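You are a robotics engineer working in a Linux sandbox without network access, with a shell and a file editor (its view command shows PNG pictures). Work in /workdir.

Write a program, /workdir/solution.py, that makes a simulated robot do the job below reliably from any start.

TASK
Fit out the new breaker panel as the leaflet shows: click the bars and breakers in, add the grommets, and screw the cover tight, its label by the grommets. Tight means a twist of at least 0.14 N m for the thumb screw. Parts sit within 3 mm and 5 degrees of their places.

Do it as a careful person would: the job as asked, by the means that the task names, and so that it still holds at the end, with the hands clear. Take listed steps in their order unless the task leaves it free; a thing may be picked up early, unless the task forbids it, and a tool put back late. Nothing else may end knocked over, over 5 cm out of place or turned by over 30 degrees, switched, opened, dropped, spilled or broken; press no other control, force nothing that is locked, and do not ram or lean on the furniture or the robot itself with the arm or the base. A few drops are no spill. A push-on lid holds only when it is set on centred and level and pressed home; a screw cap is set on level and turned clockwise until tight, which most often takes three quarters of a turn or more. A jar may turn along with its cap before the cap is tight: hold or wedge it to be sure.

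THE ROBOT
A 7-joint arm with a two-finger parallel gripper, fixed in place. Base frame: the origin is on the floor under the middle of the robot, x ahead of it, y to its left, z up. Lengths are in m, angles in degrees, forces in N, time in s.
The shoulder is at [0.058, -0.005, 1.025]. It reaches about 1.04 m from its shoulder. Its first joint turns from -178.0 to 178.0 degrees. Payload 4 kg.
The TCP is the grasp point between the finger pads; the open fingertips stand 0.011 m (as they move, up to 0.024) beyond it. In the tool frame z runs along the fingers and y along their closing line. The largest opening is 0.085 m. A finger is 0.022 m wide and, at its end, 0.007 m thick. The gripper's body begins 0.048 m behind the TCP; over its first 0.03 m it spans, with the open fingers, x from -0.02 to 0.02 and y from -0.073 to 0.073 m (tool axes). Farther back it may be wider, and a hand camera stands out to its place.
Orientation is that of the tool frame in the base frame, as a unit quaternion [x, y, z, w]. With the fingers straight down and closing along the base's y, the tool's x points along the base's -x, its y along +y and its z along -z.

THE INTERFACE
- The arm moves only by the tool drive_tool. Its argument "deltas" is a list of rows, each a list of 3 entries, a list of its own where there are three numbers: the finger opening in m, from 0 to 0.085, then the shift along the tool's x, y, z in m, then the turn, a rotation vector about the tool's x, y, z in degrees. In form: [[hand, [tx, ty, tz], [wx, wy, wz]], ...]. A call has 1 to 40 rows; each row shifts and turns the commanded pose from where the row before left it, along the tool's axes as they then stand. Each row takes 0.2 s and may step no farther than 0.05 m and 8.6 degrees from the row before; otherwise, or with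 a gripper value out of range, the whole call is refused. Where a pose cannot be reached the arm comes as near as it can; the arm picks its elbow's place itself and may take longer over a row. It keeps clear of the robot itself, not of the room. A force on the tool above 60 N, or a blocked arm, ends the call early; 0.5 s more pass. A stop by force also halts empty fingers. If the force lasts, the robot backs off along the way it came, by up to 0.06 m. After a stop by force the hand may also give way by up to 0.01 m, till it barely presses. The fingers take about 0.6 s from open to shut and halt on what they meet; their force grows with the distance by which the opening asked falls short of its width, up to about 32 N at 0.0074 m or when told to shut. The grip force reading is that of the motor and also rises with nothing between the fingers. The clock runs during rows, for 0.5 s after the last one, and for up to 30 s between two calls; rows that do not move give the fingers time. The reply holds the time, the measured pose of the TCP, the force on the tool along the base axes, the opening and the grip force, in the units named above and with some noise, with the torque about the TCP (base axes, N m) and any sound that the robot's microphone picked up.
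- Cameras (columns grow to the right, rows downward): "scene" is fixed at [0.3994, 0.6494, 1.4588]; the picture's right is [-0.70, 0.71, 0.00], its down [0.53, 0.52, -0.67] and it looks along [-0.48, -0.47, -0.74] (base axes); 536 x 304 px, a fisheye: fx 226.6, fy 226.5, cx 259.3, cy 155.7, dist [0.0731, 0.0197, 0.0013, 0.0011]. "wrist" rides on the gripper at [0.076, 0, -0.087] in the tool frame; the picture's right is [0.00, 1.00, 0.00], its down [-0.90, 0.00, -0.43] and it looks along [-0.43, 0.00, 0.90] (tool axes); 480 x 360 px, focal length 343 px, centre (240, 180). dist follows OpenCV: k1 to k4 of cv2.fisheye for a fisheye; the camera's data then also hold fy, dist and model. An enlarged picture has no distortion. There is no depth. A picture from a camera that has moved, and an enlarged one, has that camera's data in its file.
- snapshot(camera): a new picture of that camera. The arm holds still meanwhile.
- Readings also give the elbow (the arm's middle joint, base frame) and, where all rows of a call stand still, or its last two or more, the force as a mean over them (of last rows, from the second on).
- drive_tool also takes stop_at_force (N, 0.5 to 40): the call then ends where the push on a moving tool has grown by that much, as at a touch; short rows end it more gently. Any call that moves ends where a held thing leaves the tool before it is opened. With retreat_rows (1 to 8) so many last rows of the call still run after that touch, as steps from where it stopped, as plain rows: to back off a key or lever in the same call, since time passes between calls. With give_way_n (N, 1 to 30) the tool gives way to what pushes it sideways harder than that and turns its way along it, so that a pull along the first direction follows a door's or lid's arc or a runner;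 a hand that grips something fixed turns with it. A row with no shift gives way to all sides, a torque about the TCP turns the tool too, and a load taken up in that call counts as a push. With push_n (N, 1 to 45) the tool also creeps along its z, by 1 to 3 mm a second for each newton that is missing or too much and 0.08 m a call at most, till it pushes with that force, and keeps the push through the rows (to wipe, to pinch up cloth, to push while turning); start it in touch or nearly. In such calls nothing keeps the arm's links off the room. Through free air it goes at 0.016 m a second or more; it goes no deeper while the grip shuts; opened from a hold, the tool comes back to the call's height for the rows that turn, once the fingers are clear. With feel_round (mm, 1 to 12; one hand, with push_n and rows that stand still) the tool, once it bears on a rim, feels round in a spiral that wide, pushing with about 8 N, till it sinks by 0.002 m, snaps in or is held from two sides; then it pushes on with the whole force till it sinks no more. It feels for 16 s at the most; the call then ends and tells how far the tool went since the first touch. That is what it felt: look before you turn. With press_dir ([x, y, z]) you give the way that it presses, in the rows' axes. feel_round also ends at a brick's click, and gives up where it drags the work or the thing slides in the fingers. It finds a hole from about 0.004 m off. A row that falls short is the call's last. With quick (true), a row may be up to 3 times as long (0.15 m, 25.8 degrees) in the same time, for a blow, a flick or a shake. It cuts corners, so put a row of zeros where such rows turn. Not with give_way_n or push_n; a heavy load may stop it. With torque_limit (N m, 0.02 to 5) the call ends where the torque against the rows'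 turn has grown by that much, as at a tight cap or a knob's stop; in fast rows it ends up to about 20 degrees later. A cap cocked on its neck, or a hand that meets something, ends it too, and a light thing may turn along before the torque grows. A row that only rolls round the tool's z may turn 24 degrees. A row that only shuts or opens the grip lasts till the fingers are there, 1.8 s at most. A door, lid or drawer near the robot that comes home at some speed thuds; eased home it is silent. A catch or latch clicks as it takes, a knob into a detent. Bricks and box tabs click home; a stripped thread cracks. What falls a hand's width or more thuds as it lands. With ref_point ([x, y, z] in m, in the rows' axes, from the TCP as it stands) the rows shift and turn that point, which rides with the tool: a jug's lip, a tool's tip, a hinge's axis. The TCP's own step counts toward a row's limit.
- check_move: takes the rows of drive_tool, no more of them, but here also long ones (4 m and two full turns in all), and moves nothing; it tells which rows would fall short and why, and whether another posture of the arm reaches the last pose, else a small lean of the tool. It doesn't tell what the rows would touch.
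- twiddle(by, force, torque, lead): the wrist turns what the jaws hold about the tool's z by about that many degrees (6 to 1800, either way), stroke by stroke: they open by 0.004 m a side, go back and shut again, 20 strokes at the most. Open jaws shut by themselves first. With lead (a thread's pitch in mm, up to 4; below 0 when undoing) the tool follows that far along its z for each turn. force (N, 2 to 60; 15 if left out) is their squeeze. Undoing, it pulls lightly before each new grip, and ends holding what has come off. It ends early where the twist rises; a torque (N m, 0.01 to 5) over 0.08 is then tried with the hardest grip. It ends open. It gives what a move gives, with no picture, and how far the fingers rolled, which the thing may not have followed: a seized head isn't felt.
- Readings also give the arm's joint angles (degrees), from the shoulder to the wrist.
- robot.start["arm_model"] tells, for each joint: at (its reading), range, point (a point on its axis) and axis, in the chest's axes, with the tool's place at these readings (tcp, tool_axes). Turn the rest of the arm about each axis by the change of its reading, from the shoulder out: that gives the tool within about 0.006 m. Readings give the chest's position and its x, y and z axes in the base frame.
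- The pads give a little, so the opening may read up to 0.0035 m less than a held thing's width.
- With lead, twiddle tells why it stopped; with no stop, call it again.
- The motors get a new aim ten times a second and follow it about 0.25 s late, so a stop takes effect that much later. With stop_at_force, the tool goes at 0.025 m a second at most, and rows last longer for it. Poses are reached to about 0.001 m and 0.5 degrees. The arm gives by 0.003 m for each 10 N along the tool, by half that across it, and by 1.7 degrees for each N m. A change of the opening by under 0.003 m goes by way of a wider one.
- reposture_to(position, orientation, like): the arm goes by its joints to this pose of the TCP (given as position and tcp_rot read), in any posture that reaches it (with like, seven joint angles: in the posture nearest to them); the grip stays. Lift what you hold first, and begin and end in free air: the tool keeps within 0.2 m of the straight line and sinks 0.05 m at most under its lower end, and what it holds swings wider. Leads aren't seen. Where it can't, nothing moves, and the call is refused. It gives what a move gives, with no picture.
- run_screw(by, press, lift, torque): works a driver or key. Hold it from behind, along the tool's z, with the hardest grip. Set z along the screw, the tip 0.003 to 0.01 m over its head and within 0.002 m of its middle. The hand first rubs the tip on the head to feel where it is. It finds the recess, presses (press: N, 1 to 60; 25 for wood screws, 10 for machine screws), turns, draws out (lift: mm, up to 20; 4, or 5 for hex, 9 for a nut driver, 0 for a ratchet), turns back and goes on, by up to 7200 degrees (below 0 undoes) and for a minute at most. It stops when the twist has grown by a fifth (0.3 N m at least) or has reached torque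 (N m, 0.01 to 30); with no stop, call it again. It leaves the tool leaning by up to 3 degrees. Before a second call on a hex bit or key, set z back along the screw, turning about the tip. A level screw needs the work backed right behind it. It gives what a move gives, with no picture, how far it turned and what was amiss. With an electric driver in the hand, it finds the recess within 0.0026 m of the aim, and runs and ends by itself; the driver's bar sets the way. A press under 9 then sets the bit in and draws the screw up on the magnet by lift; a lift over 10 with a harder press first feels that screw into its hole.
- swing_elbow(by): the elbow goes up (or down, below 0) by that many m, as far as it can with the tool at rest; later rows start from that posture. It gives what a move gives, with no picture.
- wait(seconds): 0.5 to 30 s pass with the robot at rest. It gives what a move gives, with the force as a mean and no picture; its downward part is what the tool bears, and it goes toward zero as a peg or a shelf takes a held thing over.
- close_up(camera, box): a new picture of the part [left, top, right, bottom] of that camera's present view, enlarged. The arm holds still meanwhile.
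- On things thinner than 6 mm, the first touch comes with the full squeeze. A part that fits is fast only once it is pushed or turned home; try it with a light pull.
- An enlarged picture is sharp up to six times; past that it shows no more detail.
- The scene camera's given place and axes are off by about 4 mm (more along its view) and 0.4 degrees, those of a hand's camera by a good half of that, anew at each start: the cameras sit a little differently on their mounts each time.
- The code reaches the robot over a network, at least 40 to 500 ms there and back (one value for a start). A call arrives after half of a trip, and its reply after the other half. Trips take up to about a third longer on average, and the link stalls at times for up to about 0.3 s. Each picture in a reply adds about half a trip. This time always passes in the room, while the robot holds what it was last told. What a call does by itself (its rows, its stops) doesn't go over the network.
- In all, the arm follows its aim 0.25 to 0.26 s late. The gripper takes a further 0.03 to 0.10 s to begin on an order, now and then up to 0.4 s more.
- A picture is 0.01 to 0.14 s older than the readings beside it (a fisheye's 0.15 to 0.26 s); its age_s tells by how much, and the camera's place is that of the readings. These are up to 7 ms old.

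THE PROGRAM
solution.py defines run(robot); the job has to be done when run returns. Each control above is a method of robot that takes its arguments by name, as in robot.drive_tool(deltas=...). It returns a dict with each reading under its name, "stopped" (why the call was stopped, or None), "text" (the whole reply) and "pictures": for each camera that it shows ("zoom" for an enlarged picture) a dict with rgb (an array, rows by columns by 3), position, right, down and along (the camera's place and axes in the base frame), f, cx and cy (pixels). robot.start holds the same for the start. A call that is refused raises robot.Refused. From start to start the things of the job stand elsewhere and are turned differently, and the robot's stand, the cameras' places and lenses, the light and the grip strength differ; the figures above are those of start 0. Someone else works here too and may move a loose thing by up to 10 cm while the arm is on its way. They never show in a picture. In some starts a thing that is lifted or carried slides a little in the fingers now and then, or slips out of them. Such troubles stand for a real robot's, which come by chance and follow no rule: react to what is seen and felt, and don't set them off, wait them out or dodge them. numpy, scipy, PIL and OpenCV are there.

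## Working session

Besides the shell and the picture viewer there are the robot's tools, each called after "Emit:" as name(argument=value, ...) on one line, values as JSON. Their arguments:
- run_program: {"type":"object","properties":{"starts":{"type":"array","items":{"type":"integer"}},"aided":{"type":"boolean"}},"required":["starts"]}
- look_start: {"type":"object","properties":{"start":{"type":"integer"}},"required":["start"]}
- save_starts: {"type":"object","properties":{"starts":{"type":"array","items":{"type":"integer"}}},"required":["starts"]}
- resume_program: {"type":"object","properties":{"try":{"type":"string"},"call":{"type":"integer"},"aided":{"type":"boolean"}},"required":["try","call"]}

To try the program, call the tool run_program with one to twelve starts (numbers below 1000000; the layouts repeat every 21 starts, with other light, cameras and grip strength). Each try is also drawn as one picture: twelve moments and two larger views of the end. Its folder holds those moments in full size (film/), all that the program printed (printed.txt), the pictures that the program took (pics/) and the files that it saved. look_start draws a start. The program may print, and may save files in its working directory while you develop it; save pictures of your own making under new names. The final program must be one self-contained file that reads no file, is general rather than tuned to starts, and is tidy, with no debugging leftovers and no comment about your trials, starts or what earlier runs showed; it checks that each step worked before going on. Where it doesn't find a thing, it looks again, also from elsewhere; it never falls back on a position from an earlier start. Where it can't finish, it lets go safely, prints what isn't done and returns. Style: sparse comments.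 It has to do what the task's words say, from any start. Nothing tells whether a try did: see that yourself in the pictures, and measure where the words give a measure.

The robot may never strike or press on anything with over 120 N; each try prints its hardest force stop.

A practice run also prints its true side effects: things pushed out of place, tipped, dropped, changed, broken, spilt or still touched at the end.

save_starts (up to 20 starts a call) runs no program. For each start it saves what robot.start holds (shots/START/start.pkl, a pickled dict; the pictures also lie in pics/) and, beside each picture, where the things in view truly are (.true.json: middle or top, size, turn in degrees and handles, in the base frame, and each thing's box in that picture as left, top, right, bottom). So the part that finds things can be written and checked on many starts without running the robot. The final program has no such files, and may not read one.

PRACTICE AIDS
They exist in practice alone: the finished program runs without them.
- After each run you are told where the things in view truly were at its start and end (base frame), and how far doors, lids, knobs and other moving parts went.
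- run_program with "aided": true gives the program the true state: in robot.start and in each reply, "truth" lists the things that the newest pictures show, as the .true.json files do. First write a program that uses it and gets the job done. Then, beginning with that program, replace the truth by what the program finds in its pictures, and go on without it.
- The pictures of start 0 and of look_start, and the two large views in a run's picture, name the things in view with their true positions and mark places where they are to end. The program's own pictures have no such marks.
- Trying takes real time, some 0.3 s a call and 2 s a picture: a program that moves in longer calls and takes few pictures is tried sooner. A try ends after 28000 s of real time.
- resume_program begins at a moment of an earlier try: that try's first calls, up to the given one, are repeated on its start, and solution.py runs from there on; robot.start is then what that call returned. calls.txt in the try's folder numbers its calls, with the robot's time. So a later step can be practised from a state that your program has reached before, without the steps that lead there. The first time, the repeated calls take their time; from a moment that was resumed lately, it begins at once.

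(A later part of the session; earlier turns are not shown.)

```bash
cd /workdir; cat dev/t97.py; cat dev/fw.py; grep -n "LEAFLET" src/*; ls runs/042_start234 runs/042_start234/pics | head -60
```

```text
exec(open('/workdir/dev/fw.py').read())
d=pickle.load(open('/workdir/runs/037_start248/state_survey.pkl','rb')); s=job_from(d)
for seat in s.seats[:11]:
    t=next(t for t in s.things if t.shape is seat.shape and not t.placed); t.pose=s.panel*Pose(seat.spot); t.placed=t.fast=True; seat.thing=t
th=next(t for t in s.things if t.shape is BLUE_15 and not t.placed); th.pose=None
views=[]
for n in (466,468,470,472):
    pic=loadpic(f'/workdir/runs/035_start248/pics/{n}_wrist.png'); s.arm.reading=camera_pose(pic)*s.arm.lens.inverse(); s.arm.width=0.085
    views.append(View(pic,s.arm))
found=s.hunt(th,views[2:],np.array([0.751,0.084,0.771]),0.1)
th.pose=found[0].pose; print(th.middle*1000, s.panel.inverse().of(th.middle)/MM, (s.panel.inverse()*th.pose).R)
print(s.panel.inverse().of(th.pose.of(th.shape.solids.corners().reshape(-1,3)))/MM)
d['things']=[(t.shape.name,None if t.pose is None else (t.pose.p,t.pose.R),t.placed) for t in s.things]; d['call']=426
pickle.dump(d,open('/workdir/my/s248.pkl','wb'))
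save(tile([draw(v,[(th.shape,th.pose)]) for v in views[2:]],2))
t=time.time()
try: print(s.next_move([th],s.seats[11]))
except Failure as e: print(e)
print(time.time()-t)
w=s.solids(th)
print('rough',len(s.rough_grips(th,w)))
for c,tool,p,n in s.touches(th,w): print(c,s.panel.inverse().of(p)/MM,n@s.panel.R,(s.panel.inverse()*tool).R[:,2])
import glob, json, pickle, time, sys
SRC=''.join(open(f).read() for f in sorted(glob.glob('/workdir/src/*.py')))
open('/tmp/src_all.py','w').write(SRC); exec(compile(SRC,'/tmp/src_all.py','exec'))
from PIL import Image
def loadpic(f):
    d=json.load(open(f[:-4]+'.json')); d['rgb']=np.array(Image.open(f).convert('RGB')); return d
def save(im,f='my/m.png'): Image.fromarray(np.asarray(im).astype(np.uint8)).save('/workdir/'+f)
def tile(ims,cols):
    h=max(i.shape[0] for i in ims); w=max(i.shape[1] for i in ims); W=np.zeros((h*((len(ims)+cols-1)//cols),w*cols,3),np.uint8)
    for k,i in enumerate(ims): W[k//cols*h:k//cols*h+i.shape[0],k%cols*w:k%cols*w+i.shape[1]]=i
    return W
class FakeArm:
    def __init__(s): s.mount=Pose(); s.gain=1; s.tone=TABLE_TONE; s.width=0.085; s.lens=Pose([0.076,0,-0.0876],np.array([[0,1,0],[-0.9028,0,-0.43],[-0.43,0,0.9028]]).T)
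    def view(s,pic,width=0.085):
        if isinstance(pic,str): pic=loadpic(pic)
        s.pose=s.reading=camera_pose(pic)*s.lens.inverse(); s.bias=EYE; s.width=width; return View(pic,s)
def draw(view,items,k=2,im=None):
    if im is None: im=cv2.resize(view.rgb,None,fx=k,fy=k,interpolation=cv2.INTER_CUBIC)
    for shape,pose,*c in items:
        rows=view.outline(shape,pose)
        for (u,v) in view.project(pose.of(rows[:,:3]))[0]:
            cv2.circle(im,(int(round((u+.5)*k-.5)),int(round((v+.5)*k-.5))),1 if k>1.5 else 0,c[0] if c else (255,0,255),-1)
    return im
PAL=np.array([(200,160,110),(255,240,190),(130,130,140),(0,0,0),(255,0,0),(0,0,255),(255,255,0),(0,170,0),(255,255,255),(190,130,0),(150,220,255),(255,0,255)],np.uint8)
RUNS=sorted(glob.glob('/workdir/runs/011_start*')+glob.glob('/workdir/runs/012_start*'))
def loadrun(r):
    a=FakeArm(); fs=sorted(glob.glob(r+'/pics/*_wrist.png'))[1:]
    c=pickle.load(open(r+'/cal.pkl','rb')); a.mount=Pose(*c['mount'])
    vs=[a.view(f) for f in fs[-13:]]
    a.tone=np.median([v.tone for v in vs[:6]],0); vs=[a.view(f) for f in fs[-13:]]
    return a,vs,Pose(*c['panel'])
SHAPES={s.name:s for s in list(globals().values()) if isinstance(s,Shape)}
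def loaditems(r): return [(SHAPES[n],Pose(p,R)) for n,p,R in pickle.load(open(r+'/items.pkl','rb'))]
np.set_printoptions(suppress=True,linewidth=250,precision=2)
def fmt(a):
    if isinstance(a,(float,np.floating)): return '%.3g'%a
    if isinstance(a,np.ndarray): return '['+' '.join('%.*f'%(1 if np.abs(a).max()>1.01 else 3,x) for x in a.ravel())+']'
    if isinstance(a,list): return '['+' '.join(map(fmt,a))+']'
    return str(a)
QUIET=[0]
def log(*a):
    if not QUIET[0]: print(*map(fmt,a))
def keep(*a): pass
note=keep
class Dummy:
    Refused=KeyError
    def __init__(s,n): s.start=pickle.load(open(f'/workdir/shots/{n}/start.pkl','rb'))
def job_of(r):
    n=int(r.split('start')[1])%21; s=Fitter(Dummy(n)); items=loaditems(r); s.panel=items[0][1]; s.table=s.panel.p[2]-0.0004; s.surveyed=True
    for sh,p in items[1:]: next(t for t in s.things if t.shape is sh and t.pose is None).pose=p
    return s
def picfiles(r):
    calls=[l.split() for l in open(r+'/calls.txt') if l.split()[0].isdigit()]
    calls=[int(c[0]) for c in calls if c[3] in ('snapshot','close_up')]
    fs=sorted([f for f in glob.glob(r+'/pics/*.png') if not f.split('/')[-1].startswith('000')],key=lambda f:int(f.split('/')[-1].split('_')[0]))
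    return dict(zip(calls[len(calls)-len(fs):],fs))
def keeps(r):
    out=[]; f=open(r+'/keep.pkl','rb'); pf=picfiles(r)
    while True:
        try: d=pickle.load(f)
        except EOFError: return out
        d['run']=r; d['file']=pf.get(d['call']) or pf.get(d['call']+1); out.append(d)
def job_from(d,n=None):
    s=Fitter(Dummy(0)); a=s.arm
    s.panel,s.table,a.mount,a.tone,a.opening,a.width,s.surveyed=Pose(*d['panel']),d['table'],Pose(*d['mount']),d['tone'],d['opening'],d['width'],True
    a.gain=d.get("gain",1); a.shoulder,a.upper,a.fore,a.wrist=d['arm']; a.lens=Pose(*d['lens']); a.reading=Pose(*d['tool']); a.bias=d.get('bias',EYE); a.aim=a.pose
    for t,(n,p,placed) in zip(sorted(s.things,key=lambda t:t.shape.name),sorted(d['things'],key=lambda t:t[0])): t.pose,t.placed=p and Pose(*p),placed
    return s
def view_of(d,s=None):
    s=s or job_from(d); return View(loadpic(d['file']),s.arm)
def ortho2(view,pose,origin,u,v,ulim,vlim,k=8):
    U,V=np.meshgrid(np.arange(ulim[0],ulim[1],1/k),np.arange(vlim[1],vlim[0],-1/k))
    P=(np.array(origin)+U[...,None]*np.array(u)+V[...,None]*np.array(v))*MM
    px=view.project(pose.of(P.reshape(-1,3)))[0].reshape(U.shape+(2,)).astype(np.float32)
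    im=cv2.remap(view.rgb,px,None,cv2.INTER_CUBIC)
    for x in range(int(np.ceil(ulim[0]/5)*5),int(ulim[1]),5):
        cv2.line(im,(int((x-ulim[0])*k),0),(int((x-ulim[0])*k),10 if x%10==0 else 5),(255,0,255))
        if x%10==0: cv2.putText(im,str(x),(int((x-ulim[0])*k)+2,18),0,.35,(255,0,255))
    for y in range(int(np.ceil(vlim[0]/5)*5),int(vlim[1]),5):
        cv2.line(im,(0,int((vlim[1]-y)*k)),(10,int((vlim[1]-y)*k)),(255,0,255)); cv2.putText(im,str(y),(12,int((vlim[1]-y)*k)+3),0,.35,(255,0,255))
    return im
src/b_shapes.py:169:LEAFLET = Shape('leaflet', [(-210, 210, 0, 300, -4, 0, WHITE)], WHITE, 14, rests=[about(0, 60)])
src/e_scene.py:4:STOCK = ((LEAFLET, 1), (COVER, 1), (STRIP, 1), (DOUBLE, 1), (RED_20, 3), (BLUE_15, 3), (YELLOW_GF, 2), (MAIN, 1),
src/e_scene.py:6:FIXTURES = (LEAFLET, STRIP, REST)
src/e_scene.py:8:UNSEEN_LEAFLET = Solids.of([(-330, 380, 105, 400, 0, 130), (-330, 380, 170, 400, 0, 270)])
src/e_scene.py:78:        fixed = [PANEL.solids, BENCH] + [UNSEEN_PARTS] * (not self.surveyed) + [UNSEEN_LEAFLET] * (self.things[0].pose is None)
src/e_scene.py:263:        if shape in (COVER, LEAFLET) or np.abs(pose.of(shape.corners)[:, 2].min() - self.levels()).min() > 1e-4:
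src/e_scene.py:270:        found = [Sighting(evidence, pose, slack, (12, 8, 5, 4) * (shape in (COVER, LEAFLET)) + (3, 2, 1.5, 1, 0.7))]
runs/042_start234:
calls.txt
film
film.png
keep.pkl
log.txt
pics
printed.txt
solution.py
start.pkl

runs/042_start234/pics:
000_scene.json
000_scene.png
000_wrist.json
000_wrist.png
005_wrist.json
005_wrist.png
008_wrist.json
008_wrist.png
011_wrist.json
011_wrist.png
013_wrist.json
013_wrist.png
016_wrist.json
016_wrist.png
019_wrist.json
019_wrist.png
021_wrist.json
021_wrist.png
024_wrist.json
024_wrist.png
026_wrist.json
026_wrist.png
029_wrist.json
029_wrist.png
031_wrist.json
031_wrist.png
034_wrist.json
034_wrist.png
036_wrist.json
036_wrist.png
039_wrist.json
039_wrist.png
041_wrist.json
041_wrist.png
044_wrist.json
044_wrist.png
046_wrist.json
046_wrist.png
049_wrist.json
049_wrist.png
051_wrist.json
051_wrist.png
053_wrist.json
053_wrist.png
056_wrist.json
056_wrist.png
058_wrist.json
058_wrist.png
```

```bash
cd /workdir; cat src/c_vision.py; sed -n 1,195p src/b_shapes.py
```

```text
# ---------------------------------------------------------------- pictures

# Colour, share, then mean and spread of log red/green, log blue/green and log brightness, all relative to the table.
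TONES = np.array([
    (WOOD, 0, 0.2, -0.03, 0.06, -0.60, 0.03, 0.05, 0.30), (WOOD, 0, 0.8, 0.00, 0.00, 0.00, 0.02, 0.03, 0.14),
    (PALE, 0, 0.8, -0.03, 0.03, 0.43, 0.03, 0.04, 0.13), (PALE, 0, 0.2, -0.10, 0.12, 0.42, 0.02, 0.07, 0.10),
    (PALE, 1, 1.0, 0.02, 0.01, -0.67, 0.03, 0.05, 0.18), (GREY, 0, 1.0, -0.13, 0.22, 0.05, 0.02, 0.03, 0.25),
    (GREY, 1, 0.2, -0.22, 0.27, -0.78, 0.06, 0.05, 0.22), (GREY, 1, 0.8, -0.14, 0.23, -0.38, 0.03, 0.04, 0.23),
    (BLACK, 0, 0.2, -0.13, 0.25, -1.33, 0.03, 0.04, 0.27), (BLACK, 0, 0.8, -0.11, 0.21, -0.54, 0.02, 0.03, 0.25),
    (BLACK, 1, 1.0, -0.06, 0.15, -0.95, 0.04, 0.06, 0.22), (RED, 0, 1.0, 0.53, 0.17, -0.15, 0.27, 0.03, 0.30),
    (RED, 1, 1.0, 0.78, 0.12, -0.84, 0.08, 0.05, 0.16), (BLUE, 0, 1.0, -0.27, 0.58, -0.14, 0.07, 0.10, 0.22),
    (BLUE, 1, 1.0, -0.31, 0.64, -0.85, 0.07, 0.06, 0.22), (YELLOW, 0, 1.0, 0.05, -0.67, 0.07, 0.04, 0.19, 0.15),
    (YELLOW, 1, 1.0, 0.11, -0.83, -0.53, 0.03, 0.16, 0.20), (GREEN, 0, 1.0, -0.48, -0.09, -0.21, 0.08, 0.06, 0.13),
    (GREEN, 1, 1.0, -0.37, 0.06, -0.95, 0.09, 0.08, 0.41), (WHITE, 0, 1.0, -0.11, 0.19, 0.48, 0.02, 0.03, 0.15),
    (WHITE, 1, 1.0, -0.10, 0.15, 0.18, 0.02, 0.04, 0.35), (BRASS, 0, 0.6, 0.00, -0.20, 0.17, 0.04, 0.06, 0.21),
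    (BRASS, 0, 0.4, -0.09, 0.00, 0.43, 0.03, 0.13, 0.15), (BRASS, 1, 0.7, 0.13, -0.34, -0.63, 0.03, 0.08, 0.15),
    (BRASS, 1, 0.3, 0.05, -0.15, -0.34, 0.04, 0.09, 0.29), (STEEL, 0, 0.2, -0.18, 0.27, 0.00, 0.04, 0.05, 0.15),
    (STEEL, 0, 0.8, -0.12, 0.21, 0.37, 0.02, 0.03, 0.27), (STEEL, 1, 0.8, -0.02, 0.04, -0.34, 0.02, 0.04, 0.23),
    (STEEL, 1, 0.2, -0.09, 0.16, 0.04, 0.03, 0.04, 0.33), (OTHER, 0, 0.5, -0.10, 0.10, -0.40, 0.25, 0.30, 0.60),
], np.float32)
TABLE_TONE = np.array([0.12, -0.21, 5.08], np.float32)


def camera_pose(picture):
    u, _, v = np.linalg.svd(np.array([picture['right'], picture['down'], picture['along']], float).T)
    return Pose(picture['position'], u @ v)


def tones_of(rgb):
    r, g, b = np.moveaxis(np.log(rgb.astype(np.float32) + 20), -1, 0)
    return np.stack([r - g, b - g, (r + g + b) / 3], -1)


def edge_field(rgb, blur):
    """The direction of the edge at each pixel, as its doubled angle, with a strength of up to 1."""
    smooth = cv2.GaussianBlur(rgb.astype(np.float32), (0, 0), blur)
    dx, dy = cv2.Sobel(smooth, -1, 1, 0, scale=1 / 8), cv2.Sobel(smooth, -1, 0, 1, scale=1 / 8)
    xx, xy, yy = (dx * dx).mean(2), (dx * dy).mean(2), (dy * dy).mean(2)
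    return np.dstack([xx - yy, 2 * xy]) / (xx + yy + (2.5 + 0.025 * smooth.mean(2)) ** 2)[..., None]


def table_tone(tones, guess):
    """The commonest wood-like tone of a picture, or the guess where it shows too little wood."""
    tones = tones[::3, ::3].reshape(-1, 3)
    tone = guess
    for spread in ((0.05, 0.07, 0.3), (0.035, 0.05, 0.2), (0.025, 0.035, 0.15), (0.02, 0.03, 0.12)):
        weights = np.exp(-0.5 * (((tones - tone) / spread) ** 2).sum(1))
        if weights.mean() < 0.008:
            return guess
        tone = (weights @ tones / weights.sum()).astype(np.float32)
    return tone


class View:
    """A wrist picture, prepared for matching. Colours and depths are kept at half size."""

    def __init__(self, picture, arm):
        self.arm, self.tool, self.rgb = arm, arm.reading, cv2.convertScaleAbs(picture['rgb'], alpha=arm.gain)
        self.lens = self.tool.inverse() * camera_pose(picture)
        self.f, self.centre = picture['f'], np.array([picture['cx'], picture['cy']]) - 0.5
        self.size = np.array(self.rgb.shape[1::-1])
        self.fingers = hand_shape(arm.width)[:8].at(arm.pose)
        self.field = cv2.resize(edge_field(self.rgb, 0.7), None, fx=0.5, fy=0.5, interpolation=cv2.INTER_AREA)
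        self.busy = np.linalg.norm(self.field, axis=2).ravel()
        tones = tones_of(cv2.resize(self.rgb, None, fx=0.5, fy=0.5, interpolation=cv2.INTER_AREA))
        self.tone = table_tone(tones, arm.tone)
        odds = np.zeros((OTHER + 1, 2) + tones.shape[:2], np.float32)
        tones = np.moveaxis(tones - self.tone, -1, 0).copy()
        for colour, side, share, *row in TONES:
            z = sum(((tones[i] - row[i]) / row[i + 3]) ** 2 for i in range(3))
            z = np.square(1 / (1 + z / 9))
            odds[int(colour), int(side)] += share / np.prod(row[3:]) * z * z * z
        self.odds = (odds / odds.sum((0, 1))).astype(np.float16)
        self.depth = self.expected = self.fresh = self.grey = self.world = None

    @property
    def pose(self):
        return Pose(self.tool.p, self.arm.bias @ self.tool.R) * self.lens * self.arm.mount

    def project(self, points):
        q = self.pose.inverse().of(points)
        return q[..., :2] / np.maximum(q[..., 2:], 1e-3) * self.f + self.centre, q[..., 2]

    def rays(self, pixels):
        return np.concatenate([(pixels - self.centre) / self.f, np.ones(pixels.shape[:-1] + (1,))], -1) @ self.pose.R.T

    def shows(self, points, margin=0):
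        pixels, depth = self.project(points)
        return (depth > 0.03) & np.all((pixels >= margin) & (pixels <= self.size - 1 - margin), -1)

    def expect(self, world, panel=None):
        """Renders what is known, so that only the rest counts as evidence."""
        self.world, eye = world, self.pose.p
        shape = self.odds.shape[2:]
        rays = self.rays(np.dstack(np.meshgrid(np.arange(shape[1]), np.arange(shape[0]))) * 2 + 0.5)
        self.depth, owners = np.full(shape, 9, np.float32), np.full(shape, -1)
        solids = Solids.join([world, self.fingers])
        pixels, depth = self.project(solids.corners())
        low = np.where(depth.min(1, keepdims=True) > 0.01, pixels.min(1) // 2, 0)
        high = np.where(depth.min(1, keepdims=True) > 0.01, pixels.max(1) // 2 + 2, self.size)
        low, high = [np.clip(a, 0, shape[::-1]).astype(int) for a in (low, high)]
        for i in np.nonzero((high > low).all(1) & (depth.max(1) > 0))[0]:
            part = np.s_[low[i, 1]:high[i, 1], low[i, 0]:high[i, 0]]
            far = solids.hit(i, eye, rays[part]) * (i < len(world) or 1e-3)
            nearer = far < self.depth[part]
            self.depth[part][nearer], owners[part][nearer] = far[nearer], i
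        points, colours = rays * self.depth[..., None], np.r_[solids.colour, OTHER][owners]
        normals = np.cross(np.gradient(points, axis=0), np.gradient(points, axis=1))
        steep = np.abs(unit(normals)[..., 2]) < 0.6
        labels, paints = colours * 2 + steep, np.random.default_rng(0).uniform(0, 255, (2 * len(solids) + 2, 3))
        known = edge_field(paints[2 * owners + steep], 0.8)
        self.fresh = self.field - 0.6 * known * np.maximum(np.sum(known * self.field, 2, keepdims=True), 0)
        self.grey = cv2.erode((labels == 2 * GREY).astype(np.uint8), np.ones((3, 3)))
        self.expected = np.where(colours == OTHER, 0.3, 0).astype(np.float32)
        for label in np.unique(labels):
            near = cv2.dilate((labels == label).astype(np.uint8), np.ones((3, 3)))
            self.expected = np.maximum(self.expected, near * self.odds[label // 2, label % 2])
        if panel is not None:
            self.expected *= self.ribbed(panel, points + eye)
        self.depth[[0, -1]], self.depth[:, [0, -1]] = 0, 0
        return self

    def ribbed(self, panel, points):
        """1, or less where the black bus should show its ribs and something hides them."""
        on_bus = (np.abs(panel.inverse().of(points) / MM - (0, 0, BUS)) < (112, 37, 1)).all(-1)
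        if not on_bus.any():
            return 1
        (a, b), depth = self.project(points[on_bus].mean(0) + np.outer((0, MM), panel.R[:, 1]))
        (du, dv), size = unit(b - a), int(PITCH * MM * self.f / 2 / max(depth[0], 0.05)) + 1
        ribs = cv2.blur(np.maximum(self.field @ [dv * dv - du * du, -2 * du * dv], 0), (size, size))
        return np.where(on_bus, np.clip(ribs / 0.1 - 0.4, 0.1, 1), 1)

    def gain(self, colour):
        """By how much each pixel looks more like a top or a side of this colour than like what is expected there.
        Steel on grey shows by its glints."""
        odds = self.odds[colour].astype(np.float32)
        if colour == BLACK:
            odds[1] = odds.max(0)
        gain = np.log((odds + 0.005) / (self.expected + 0.012)) / 2.5
        if colour == STEEL:
            glints = cv2.blur(np.linalg.norm(self.fresh, axis=2), (3, 3)) / 0.12 - 1
            gain = np.where(self.grey, np.maximum(gain, glints), gain)
        return np.clip(gain, -1, 1)

    def outline(self, shape, pose):
        """The shape's edge rows that the picture can show, moved onto the rounding of the edges."""
        rows, eye = shape.edges, pose.inverse().of(self.pose.p)
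        a, b = [np.sum((eye - rows[:, :3]) * rows[:, i:i + 3], 1) for i in (6, 9)]
        seen = np.where(rows[:, 12] > 0, a * b < 0, np.maximum(a, b) > 0.01) & self.shows(pose.of(rows[:, :3]), 4)
        others = Solids.join([shape.looks.at(pose), self.fingers] + [self.world] * (self.world is not None))
        seen[seen] = ~others.blocks(self.pose.p, pose.of(rows[seen, :3]), 0.001)
        rows, a, b = rows[seen], a[seen, None], b[seen, None]
        n, m = rows[:, 6:9], rows[:, 9:12]
        out = unit(np.where(a * b < 0, n * np.abs(b) + m * np.abs(a), n + m))
        rows[:, :3] += shape.bevel * (out - n - m) * (np.sum(n * m, 1, keepdims=True) < 0.5)
        return rows

    def match(self, rows, pose, reach):
        """For each edge row, the plane through the eye that holds the picture's edge, and its strength.
        Over a long reach the rows first vote on one shift for all."""
        points = pose.of(rows[:, :3])
        pixels, depth = self.project(points)
        along = unit(self.project(points + rows[:, 3:6] @ pose.R.T * 1e-4)[0] - pixels)
        across = along[:, ::-1] * [1, -1]
        scale = self.f / np.median(depth)
        spread, leap = max(min(reach, 0.0015) * scale, 0.9), int(reach * scale * 1.3) * (reach > 0.002)
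        steps = np.arange(-int(2 * spread + 1.5 * leap) - 3, int(2 * spread + 1.5 * leap) + 4)
        grid = pixels[:, None, None] + steps[:, None, None] * across[:, None, None] \
            + np.array([-1.5, 0, 1.5])[:, None] * along[:, None, None]
        grid = grid.reshape(len(rows), -1, 2).astype(np.float32)
        profile = cv2.remap(self.rgb, grid, None, cv2.INTER_LINEAR, borderMode=cv2.BORDER_REPLICATE)
        profile = profile.reshape(len(rows), -1, 3, 3).mean(2)
        slope = np.sqrt(((profile[:, 2:] - profile[:, :-2]) ** 2).mean(-1))
        left, mid, right = slope[:, :-2], slope[:, 1:-1], slope[:, 2:]
        offsets = steps[2:-2] + 0.5 * (left - right) / np.minimum(left - 2 * mid + right, -1e-6)
        strength = mid / (mid + 10 + 0.1 * profile[:, 2:-2].mean(-1)) * ((mid >= left) & (mid > right))
        index, shift = np.arange(len(rows)), 0
        if leap:
            votes = cv2.GaussianBlur(strength, (0, 1), 0.5 + 0.0004 * scale)
            shifts = np.array(list(itertools.product(np.linspace(-leap, leap, 2 * min(leap, 12) + 1), repeat=2)))
            sums = votes[index, (shifts @ across.T).round().astype(int) - steps[2]].sum(1)
            shift = across @ shifts[np.argmax(sums * (1 - 0.05 * (shifts ** 2).sum(1) / leap ** 2))][:, None]
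        best = index, np.argmax(strength * np.exp(-0.5 * ((offsets - shift) / spread) ** 2), 1)
        found = pixels + np.clip(offsets[best], steps[0], steps[-1])[:, None] * across
        return points, unit(np.cross(self.rays(found), self.rays(found + along))), strength[best], depth / self.f


FLAT, FREE = (0.01, 0.01, 1e-5, 1e-5, 1e-5, 0.2), (0.01, 0.01, 0.01, 0.2, 0.2, 0.2)


def align(shape, pose, views, slack, reaches=(3, 2, 1.5, 1, 0.7, 0.5), axes=EYE, calibrate=False):
    """Fits the pose to the pictures' edges, held back by slack (m, rad); also tells how well each edge point fits."""
    outlines = [(view, view.outline(shape, pose)) for view in views]
    outlines = [(view, rows) for view, rows in outlines if len(rows) > 3]
    if not outlines:
        return pose, np.zeros(1)
    arm = views[0].arm
    prior = np.diag(np.r_[slack, (0.003,) * 3 + (0.005,) * 6 if calibrate else ()] ** -2.0)
    for part in np.s_[:3, :3], np.s_[3:6, 3:6]:
        prior[part] = axes @ prior[part] @ axes.T
    total = np.zeros(len(prior))
    if calibrate:
        total[6:] = np.r_[arm.mount.p, np.radians(turn_vector([arm.mount.R, arm.bias])).ravel()]
    for reach in np.array(reaches) * MM:
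        H, g, fits = prior, prior @ total, []
        middle = pose.of(shape.middle)
        for view, rows in outlines:
            points, normals, strength, grain = view.match(rows, pose, reach)
            eye = view.pose
            miss = np.sum(normals * (points - eye.p), 1)
            J = np.c_[normals, np.cross(points - middle, normals)]
            if calibrate:
                J = np.c_[J, -normals @ eye.R, -np.cross(points - eye.p, normals) @ eye.R,
                          -np.cross(points - view.tool.p, normals)]
            weights = strength ** 2 / (1 + (miss / np.maximum(0.7 * reach, 0.6 * grain)) ** 2) ** 2 / (grain + 0.0005) ** 2
            H, g = H + J.T * weights @ J, g + J.T @ (weights * miss)
            fits.append(np.minimum(2.2 * strength, 1) * np.exp(-0.5 * (miss / (0.7 * grain + 0.0004)) ** 2))
        step = -np.linalg.solve(H, g)
        total += step
        R = turn(np.degrees(step[3:6]))
        pose = Pose(middle + step[:3] + R @ (pose.p - middle), R @ pose.R)
        if calibrate:
            arm.mount = arm.mount * Pose(step[6:9], turn(np.degrees(step[9:12])))
            arm.bias = turn(np.degrees(step[12:])) @ arm.bias
    return pose, np.concatenate(fits)


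class Evidence:
    """Scores many poses of one shape against some pictures; its rivals differ from it in colour alone."""

    def __init__(self, shape, views, random, rivals=()):
        self.shape, self.views, self.random, self.clutter = shape, views, random, 1.0 * (shape.radius > 0.04)
        self.gains = [np.array([view.gain(c) for c in shape.colours]) for view in views]
        self.rivals = [Evidence(other, views, random) for other in rivals]

    def pixels(self, view, seen, points):
        q = points.astype(np.float32) @ transposed(seen.R).astype(np.float32) + seen.p[:, None].astype(np.float32)
        scale = np.float32(view.f / 2) / np.maximum(q[..., 2], np.float32(0.01))
        height, width = view.depth.shape
        u = np.clip(q[..., 0] * scale + np.float32(view.centre[0] / 2 + 0.25), 0, width - 1).astype(np.int32)
        v = np.clip(q[..., 1] * scale + np.float32(view.centre[1] / 2 + 0.25), 0, height - 1).astype(np.int32)
        index = v * width + u
        return index, q[..., 2] < view.depth.ravel()[index] + np.float32(0.003), q

    def terms(self, poses, count=None):
        """Colour evidence, area seen, edge evidence, edge length seen and the plain area that shows edges.
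< truncated lines 247-323 >
...ape.middle])[:, 0] + np.einsum('nij,nj->ni', trial.R, shift)
            trial = floor.drop(shape, Pose(middle - R @ shape.middle, R))
            scores = self.score(trial, 110 if size > 0.25 else 260).reshape(n, tries)
            poses = trial[np.arange(n) * tries + scores.argmax(1)]
        return poses, scores.max(1)

    def unlike(self, poses, scores, count, crowd):
        """The best poses that differ from each other, with no more than a crowd of them at one place."""
        middles, chosen = poses.of([self.shape.middle])[:, 0], []
        for i in np.argsort(-scores)[:400 + 8 * count]:
            close = np.linalg.norm(middles[chosen] - middles[i], axis=1) < 0.5 * self.shape.radius + 0.005
            alike = self.shape.apart(poses.R[chosen], poses.R[i]) < 25
            if not (close & alike).any() and close.sum() < crowd and len(chosen) < count:
                chosen.append(i)
        return poses[chosen]

    def search(self, turns, floor, within, count=3000, keep=8, tumble=False, key=None):
        """The likeliest poses, the best first."""
        poses = self.guesses(count, turns, floor, within, key or self.shape.key)
        sizes = (1, 0.8, 0.6, 0.45, 0.3, 0.2, 0.13, 0.08)
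        if poses is None:
            return []
        scores = self.score(poses, 70)
        if count > 1000 * keep:
            crowd = self.unlike(poses, scores, 10 * keep, keep * (2 + 3 * tumble))
            poses, scores = self.climb(crowd, floor, tumble, (1, 1, 0.8, 0.6, 0.5))
        poses, scores = self.climb(self.unlike(poses, scores, keep, 2 + 4 * tumble), floor, tumble, sizes * (1 + tumble))
        return [poses[i] for i in np.argsort(-scores) if scores[i] > 0]


class Floor:
    """Where a thing comes to rest: on a level, or on the known solids over it."""

    def __init__(self, level, solids=None, centre=None):
        self.level, self.spread, self.heights = level, 0, None
        if solids is not None:
            self.corner = centre[:2] - 0.4
            grid = np.dstack(np.meshgrid(*[np.arange(400) * 0.002 + c for c in self.corner], indexing='ij'))
            self.heights = np.full(grid.shape[:2], level)
            for i, corners in enumerate(solids.corners()):
                low, high = [np.clip((a[:2] - self.corner) / 0.002, 0, 400).astype(int)
                             for a in (corners.min(0), corners.max(0) + 0.002)]
                part, eye = np.s_[low[0]:high[0], low[1]:high[1]], np.r_[corners.mean(0)[:2], level + 50]
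                rays = (np.dstack([grid[part], np.full(grid[part].shape[:2], level)]) - eye) / 50
                self.heights[part] = np.maximum(self.heights[part], eye[2] - solids.hit(i, eye, rays))
            self.heights, self.spread = cv2.erode(self.heights, np.ones((2, 2))), 0.06

    def drop(self, shape, poses):
        """The poses, moved up or down till they touch; on a heap they may sink in a little."""
        height = self.level - (poses.R[:, 2] @ shape.corners.T).min(1)
        if self.heights is not None:
            points = poses.of(shape.skin[:120, :3])
            cells = np.clip((points[..., :2] - self.corner) / 0.002 + 1, 0, 399).astype(int)
            top = (self.heights[cells[..., 0], cells[..., 1]] - points[..., 2]).max(1) + poses.p[:, 2]
            height = np.maximum(height, np.clip(poses.p[:, 2], top - 0.012, top + 0.002))
        return Pose(np.c_[poses.p[:, :2], height], poses.R)

# ---------------------------------------------------------------- shapes (mm)

WOOD, PALE, GREY, BLACK, RED, BLUE, YELLOW, GREEN, WHITE, BRASS, STEEL, OTHER = range(12)


def ring(centre, radius, axis=2, sign=1, count=10):
    """A round mark on a face, as edge rows: point, tangent, two normals, smooth, weight."""
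    u, v, n = EYE[(axis + 1) % 3], EYE[(axis + 2) % 3], EYE[axis] * sign
    a = (np.arange(count)[:, None] + 0.5) * 2 * np.pi / count
    out, along = np.cos(a) * u + np.sin(a) * v, np.cos(a) * v - np.sin(a) * u
    return [np.r_[(centre + radius * o) * MM, t, n, n, 0] for o, t in zip(out, along)]


class Shape:
    """Blocks, with points sampled on their edges and faces for matching with pictures.
    same are its symmetries, rests the turns in which it can lie, twins the shifts and turns that look much alike."""

    def __init__(self, name, rows, key, step, marks=(), same=(EYE,), rests=(EYE,), looks=None, bevel=0, twins=()):
        self.name, self.key, self.step, self.same, self.rests = name, key, step * MM, np.array(same), np.array(rests)
        self.solids, self.looks, self.bevel = Solids.of(rows), Solids.of(looks or rows), bevel * MM
        self.corners = self.solids.hull()
        self.middle = (self.corners.min(0) + self.corners.max(0)) / 2
        self.twins = [self.turned(Pose([shift * MM, 0, 0]), R) for shift, R in twins]
        self.radius = np.linalg.norm(self.corners - self.middle, axis=1).max()
        self.colours = sorted(set(self.looks.colour))
        shuffled = np.random.default_rng(0).permutation
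        self.edges = shuffled(self.sample_edges(self.step) + list(marks))
        self.skin = shuffled(self.sample_skin(self.step))

    def apart(self, turns, R):
        """The angles between turns of the shape, its symmetry aside."""
        return angle_of(transposed(turns)[..., None, :, :] @ (R @ self.same)).min(-1)

    def colour_at(self, points):
        inside = self.looks.distances(points) < 0
        last = len(self.looks) - 1 - inside[:, ::-1].argmax(1)
        return np.where(inside.any(1), self.looks.colour[last], -1)

    def sample_edges(self, step):
        rows, s = [], self.looks
        for centre, half, round_ in zip(s.centre, s.half, s.round):
            if round_:
                count = 24
                for a in np.arange(count) * 360 / count:
                    out, along = about(2, a).T[:2]
                    for end in (-1, 1) if half[0] > step or a % 45 == 0 else ():
                        rows.append(np.r_[centre + out * half[0] + UP * end * half[2], along, out, UP * end, 0])
                    for z in (-0.6, 0, 0.6) if half[2] > step else ():
                        rows.append(np.r_[centre + out * half[0] + UP * z * half[2], UP,
                                          about(2, a - 180 / count)[:, 0], about(2, a + 180 / count)[:, 0], 1])
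                continue
            for axis, i, j in itertools.product(range(3), (-1, 1), (-1, 1)):
                n, m = EYE[(axis + 1) % 3] * i, EYE[(axis + 2) % 3] * j
                count = int(2 * half[axis] / step + 0.6)
                for t in (np.arange(count) + 0.5) * 2 / max(count, 1) - 1:
                    rows.append(np.r_[centre + (n + m + EYE[axis] * t) * half, EYE[axis], n, m, 0])
        rows = np.array(rows)
        P, n, m = rows[:, :3], rows[:, 6:9] * 4e-5, rows[:, 9:12] * 4e-5
        own, above, beside, across = [self.colour_at(P + i * n + j * m) for i, j in ((-1, -1), (1, -1), (-1, 1), (1, 1))]
        hidden = (above >= 0) & (beside >= 0)
        seamless = ((above == own) | (beside == own) | (above == across) & (above >= 0) & (across == own)
                    | (beside == across) & (beside >= 0) & (across == own))
        rows[above >= 0, 6:9] = rows[above >= 0, 9:12]
        rows[beside >= 0, 9:12] = rows[beside >= 0, 6:9]
        return list(rows[(rows[:, 12] > 0) | ~hidden & ~seamless])

    def sample_skin(self, step):
        """Rows of point, normal, area and colour."""
        rows, s = [], self.looks
        for centre, half, colour, round_ in zip(s.centre, s.half, s.colour, s.round):
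            counts = np.maximum((2 * half / step / 1.3).round().astype(int), 1)
            ticks = [((np.arange(c) + 0.5) * 2 / c - 1) * h for c, h in zip(counts, half)]
            for axis, sign in itertools.product((2,) if round_ else range(3), (-1, 1)):
                spots = np.array(list(itertools.product(*ticks[:axis], [sign * half[axis]], *ticks[axis + 1:])))
                area = 4 * half.prod() / half[axis] / len(spots)
                rows += [np.r_[centre + q, EYE[axis] * sign, area, colour] for q in spots
                         if not round_ or np.hypot(*q[:2]) < half[0] * 0.9]
            for out, z in itertools.product(about(2, np.arange(0, 360, 30))[:, :, 0], ticks[2]) if round_ else ():
                rows.append(np.r_[centre + out * half[0] + UP * z, out, np.pi * half[0] * half[2] / 3 / counts[2], colour])
        rows = np.array(rows)
        return rows[self.colour_at(rows[:, :3] + rows[:, 3:6] * 4e-5) < 0]

    def turned(self, pose, R):
        """The pose after a turn, or each of several, about the shape's middle, in its own axes."""
        return pose * Pose(self.middle - R @ self.middle, R)

    def levelled(self, pose, floor):
        """The nearest pose in which the shape rests flat on the floor, if there is one close by."""
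        turns = (pose.R @ self.same)[:, None] @ transposed(self.rests)
        i, j = np.unravel_index(turns[..., 2, 2].argmax(), turns.shape[:2])
        if turns[i, j, 2, 2] < 0.985 or abs(pose.of(self.corners)[:, 2].min() - floor) > 0.005:
            return None
        return self.resting(*pose.of(self.middle)[:2], floor, turn(swing(turns[i, j, :, 2], UP)) @ pose.R)

    def resting(self, x, y, floor, R):
        """The pose with that turn whose middle is over x, y and whose lowest point is on the floor."""
        p = np.array([x, y, 0.0]) - R @ self.middle
        p[2] = floor - (self.corners @ R[2]).min()
        return Pose(p, R)


def mirrored(x0, x1, y0, y1, *rest, x=(1, -1), y=(1, -1)):
    return [(i * x0, i * x1, j * y0, j * y1, *rest) for i in x for j in y]


def disc(x, y, radius, z0, z1, colour):
    return x - radius, x + radius, y - radius, y + radius, z0, z1, colour, 1


RIM, BUS, SEAT, NOTCH, PITCH = 66, 14, 32, 42, 19
HANDLE = (-35, 35, 48, 56, 3, 25)
HOLES = [(i * 147, j * 82) for i, j in ((-1, -1), (1, 1), (1, -1), (-1, 1))]
SIDES = [EYE, about(1, 90), about(1, -90), about(0, 90), about(0, -90), about(0, 180)]
HALF_TURNS = [EYE, about(2, 180), about(0, 180), about(1, 180)]


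def panel_shape():
    rows = [(-160, 160, -95, 95, 1, 6, GREY), (-160, 160, 91, 95, 1, RIM, GREY), (-160, 160, -95, -91, 1, NOTCH, GREY),
            (-115, 115, -42.7, 42.7, 6, BUS, BLACK)]
    rows += mirrored(156, 160, -95, 95, 1, RIM, GREY, y=(1,)) + mirrored(138, 156, 73, 91, 51, RIM, GREY)
    rows += mirrored(10.5, 69.5, -95, -91, NOTCH, RIM, GREY, y=(1,)) + mirrored(90.5, 160, -95, -91, NOTCH, RIM, GREY, y=(1,))
    rows += mirrored(-118, 118, 39.3, 42.7, 6, 20.3, BLACK, x=(1,)) + mirrored(160, 182, -12, 12, 0, 3, STEEL, y=(1,))
    rows += [disc(x, 0, 5, 3, 5, STEEL) for x in (-172, 172)]
    for y, colour in ((65, WHITE), (-65, GREEN)):
        rows += [(-73.5, 73.5, y - 9.5, y + 9.5, 6, SEAT, colour)]
        for wall in ((70.5, 73.5, y - 9.5, y + 9.5), (25, 73.5, y - 9.5, y - 6.5), (25, 73.5, y + 6.5, y + 9.5)):
            rows += mirrored(*wall, SEAT, 37.5, colour, y=(1,))
    paint = [(x - 1.4, x + 1.4, 12.5, 27.5, BUS, 20.5, OTHER) for x in np.arange(-5.5, 6) * PITCH]
    marks = [row for x, y in HOLES for row in ring((x, y, RIM), 2.75, count=12)]
    return Shape('panel', rows, GREEN, 8, marks, looks=rows + paint)


def breaker_shape(name, poles, colour):
    w, t = poles * PITCH / 2 - 0.5, 5 if poles == 1 else 14.5
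    top = [(-w, w, -22, 22, 49.5, 60, colour), (-t, t, -11.8, -3.8, 60, 70, colour)]
    looks = [(-w, w, -38, 38, 9, 49.5, BLACK)] + top
    for x in (np.arange(poles) - (poles - 1) / 2) * PITCH:
        looks += [(x - 7.5, x + 7.5, *ys, 0.5, 9, BLACK) for ys in ((-38, 10), (30, 38))] + [disc(x, -31, 3.6, 49.5, 49.7, STEEL)]
    return Shape(name, [(-w, w, -38, 38, 0, 49.5, BLACK)] + top, colour, 5, rests=SIDES[:5], looks=looks, bevel=1.3,
                 twins=[(0, about(2, 180))])


def bar_shape(name, colour):
    xs = np.arange(-60, 61, 12)
    marks = [row for x in xs for side in (1, -1) for row in ring((x, 6 * side, 7), 1.8, 1, side, 4)]
    rows = [(-70, 70, -6, 6, 0, 14, colour)]
    return Shape(name, rows, colour, 6, marks, HALF_TURNS[:2], [SIDES[i] for i in (0, 1, 3, 5)],
                 rows + [disc(x, 0, 3.4, 14, 15.6, colour) for x in xs], 0.8,
                 [(0, R) for R in about(0, [90, 180, 270])] + [(12, EYE), (-12, EYE)])


def cover_shape():
    rows = mirrored(-160, 160, 23, 95, 0, 3, GREY, x=(1,)) + mirrored(115, 160, -23, 23, 0, 3, GREY, y=(1,))
    rows += [HANDLE + (BLACK,)]
    marks = [row for x, y in HOLES for row in ring((x, y, 3), 3.5, count=12)]
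    return Shape('cover', rows, GREY, 10, marks, looks=rows + [(-114, 114, -73, -29.3, 3, 3.2, WHITE)], bevel=0.5)


PANEL = panel_shape()
GROUND_BAR, NEUTRAL_BAR = bar_shape('ground bar', BRASS), bar_shape('neutral bar', STEEL)
MAIN, DOUBLE = breaker_shape('main breaker', 2, BLACK), breaker_shape('double breaker', 2, GREEN)
RED_20, BLUE_15, YELLOW_GF = [breaker_shape(name + ' breaker', 1, colour)
                              for name, colour in (('red', RED), ('blue', BLUE), ('yellow', YELLOW))]
GROMMET = Shape('grommet', mirrored(-15, 15, 2.5, 6.5, 0, 24, BLACK, x=(1,)) + [(-10, 10, -2.5, 2.5, 0, 24, BLACK)],
                BLACK, 3.5, same=HALF_TURNS, rests=[SIDES[i] for i in (0, 1, 3)], bevel=1.2, twins=[(0, about(1, 90))])
COVER = cover_shape()
SCREW = Shape('thumb screw', [disc(0, 0, *part, STEEL) for part in ((9.5, 18.5, 28), (6, 13.3, 18.5), (2.4, 0, 13.3))],
              STEEL, 3.5, same=about(2, np.arange(0, 360, 15)), rests=about(1, [0, 67, 90, 180]), bevel=0.5)
LEAFLET = Shape('leaflet', [(-210, 210, 0, 300, -4, 0, WHITE)], WHITE, 14, rests=[about(0, 60)])
STRIP = Shape('screw strip', [(-85, 85, -14, 14, 0, 16, PALE)], PALE, 8, same=HALF_TURNS[:2])
REST = Shape('cover rest', [(-80, 80, -8, 8, 0, 18, PALE)], PALE, 8, same=HALF_TURNS[:2])
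KINDS = ((RED_20, BLUE_15, YELLOW_GF), (MAIN, DOUBLE), (GROUND_BAR, NEUTRAL_BAR))
BENCH = Solids.of([(-650, 650, -275, 400, -100, 0, WOOD), (-1500, 1500, 400, 500, 0, 1000, OTHER),
                   (680, 800, -1500, 1500, 0, 1000, OTHER)])


def fingertip(opening):
    """How far the fingertips stand beyond the TCP."""
    return np.interp(opening, [0, 0.02, 0.03, 0.044, 0.06, 0.072, 0.085],
                     [0.0243, 0.0243, 0.0236, 0.0219, 0.0187, 0.0154, 0.0109])


def hand_shape(opening):
    """The first four blocks are the fingers' ends."""
    y, z = opening / 2 / MM, fingertip(opening) / MM
    rows = mirrored(-11, 11, y, y + 7.5, z - 6, z, BLACK, x=(1,)) + mirrored(-11, 11, y, y + 13, z - 42, z - 6, BLACK, x=(1,))
    rows += mirrored(-15, 15, y + 2, y + 31, z - 58, z - 42, BLACK, x=(1,))
    rows += mirrored(-20, 20, max(y - 12, 0), max(y + 31, 50), -48, z - 50, BLACK, x=(1,))
    reach = max(y + 31, 63)
    rows += [(-20, 20, -reach, reach, -93, -48, BLACK), (-56, -30, -16, 16, -120, -77, BLACK),
             (35, 99, -15, 15, -122, -77, BLACK), (30, 80, -49, 49, -172, -123, BLACK),
             (-37, 37, -37, 37, -150, -90, BLACK), (-45, 45, -45, 45, -355, -150, BLACK)]
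    return Solids.of(rows)
```

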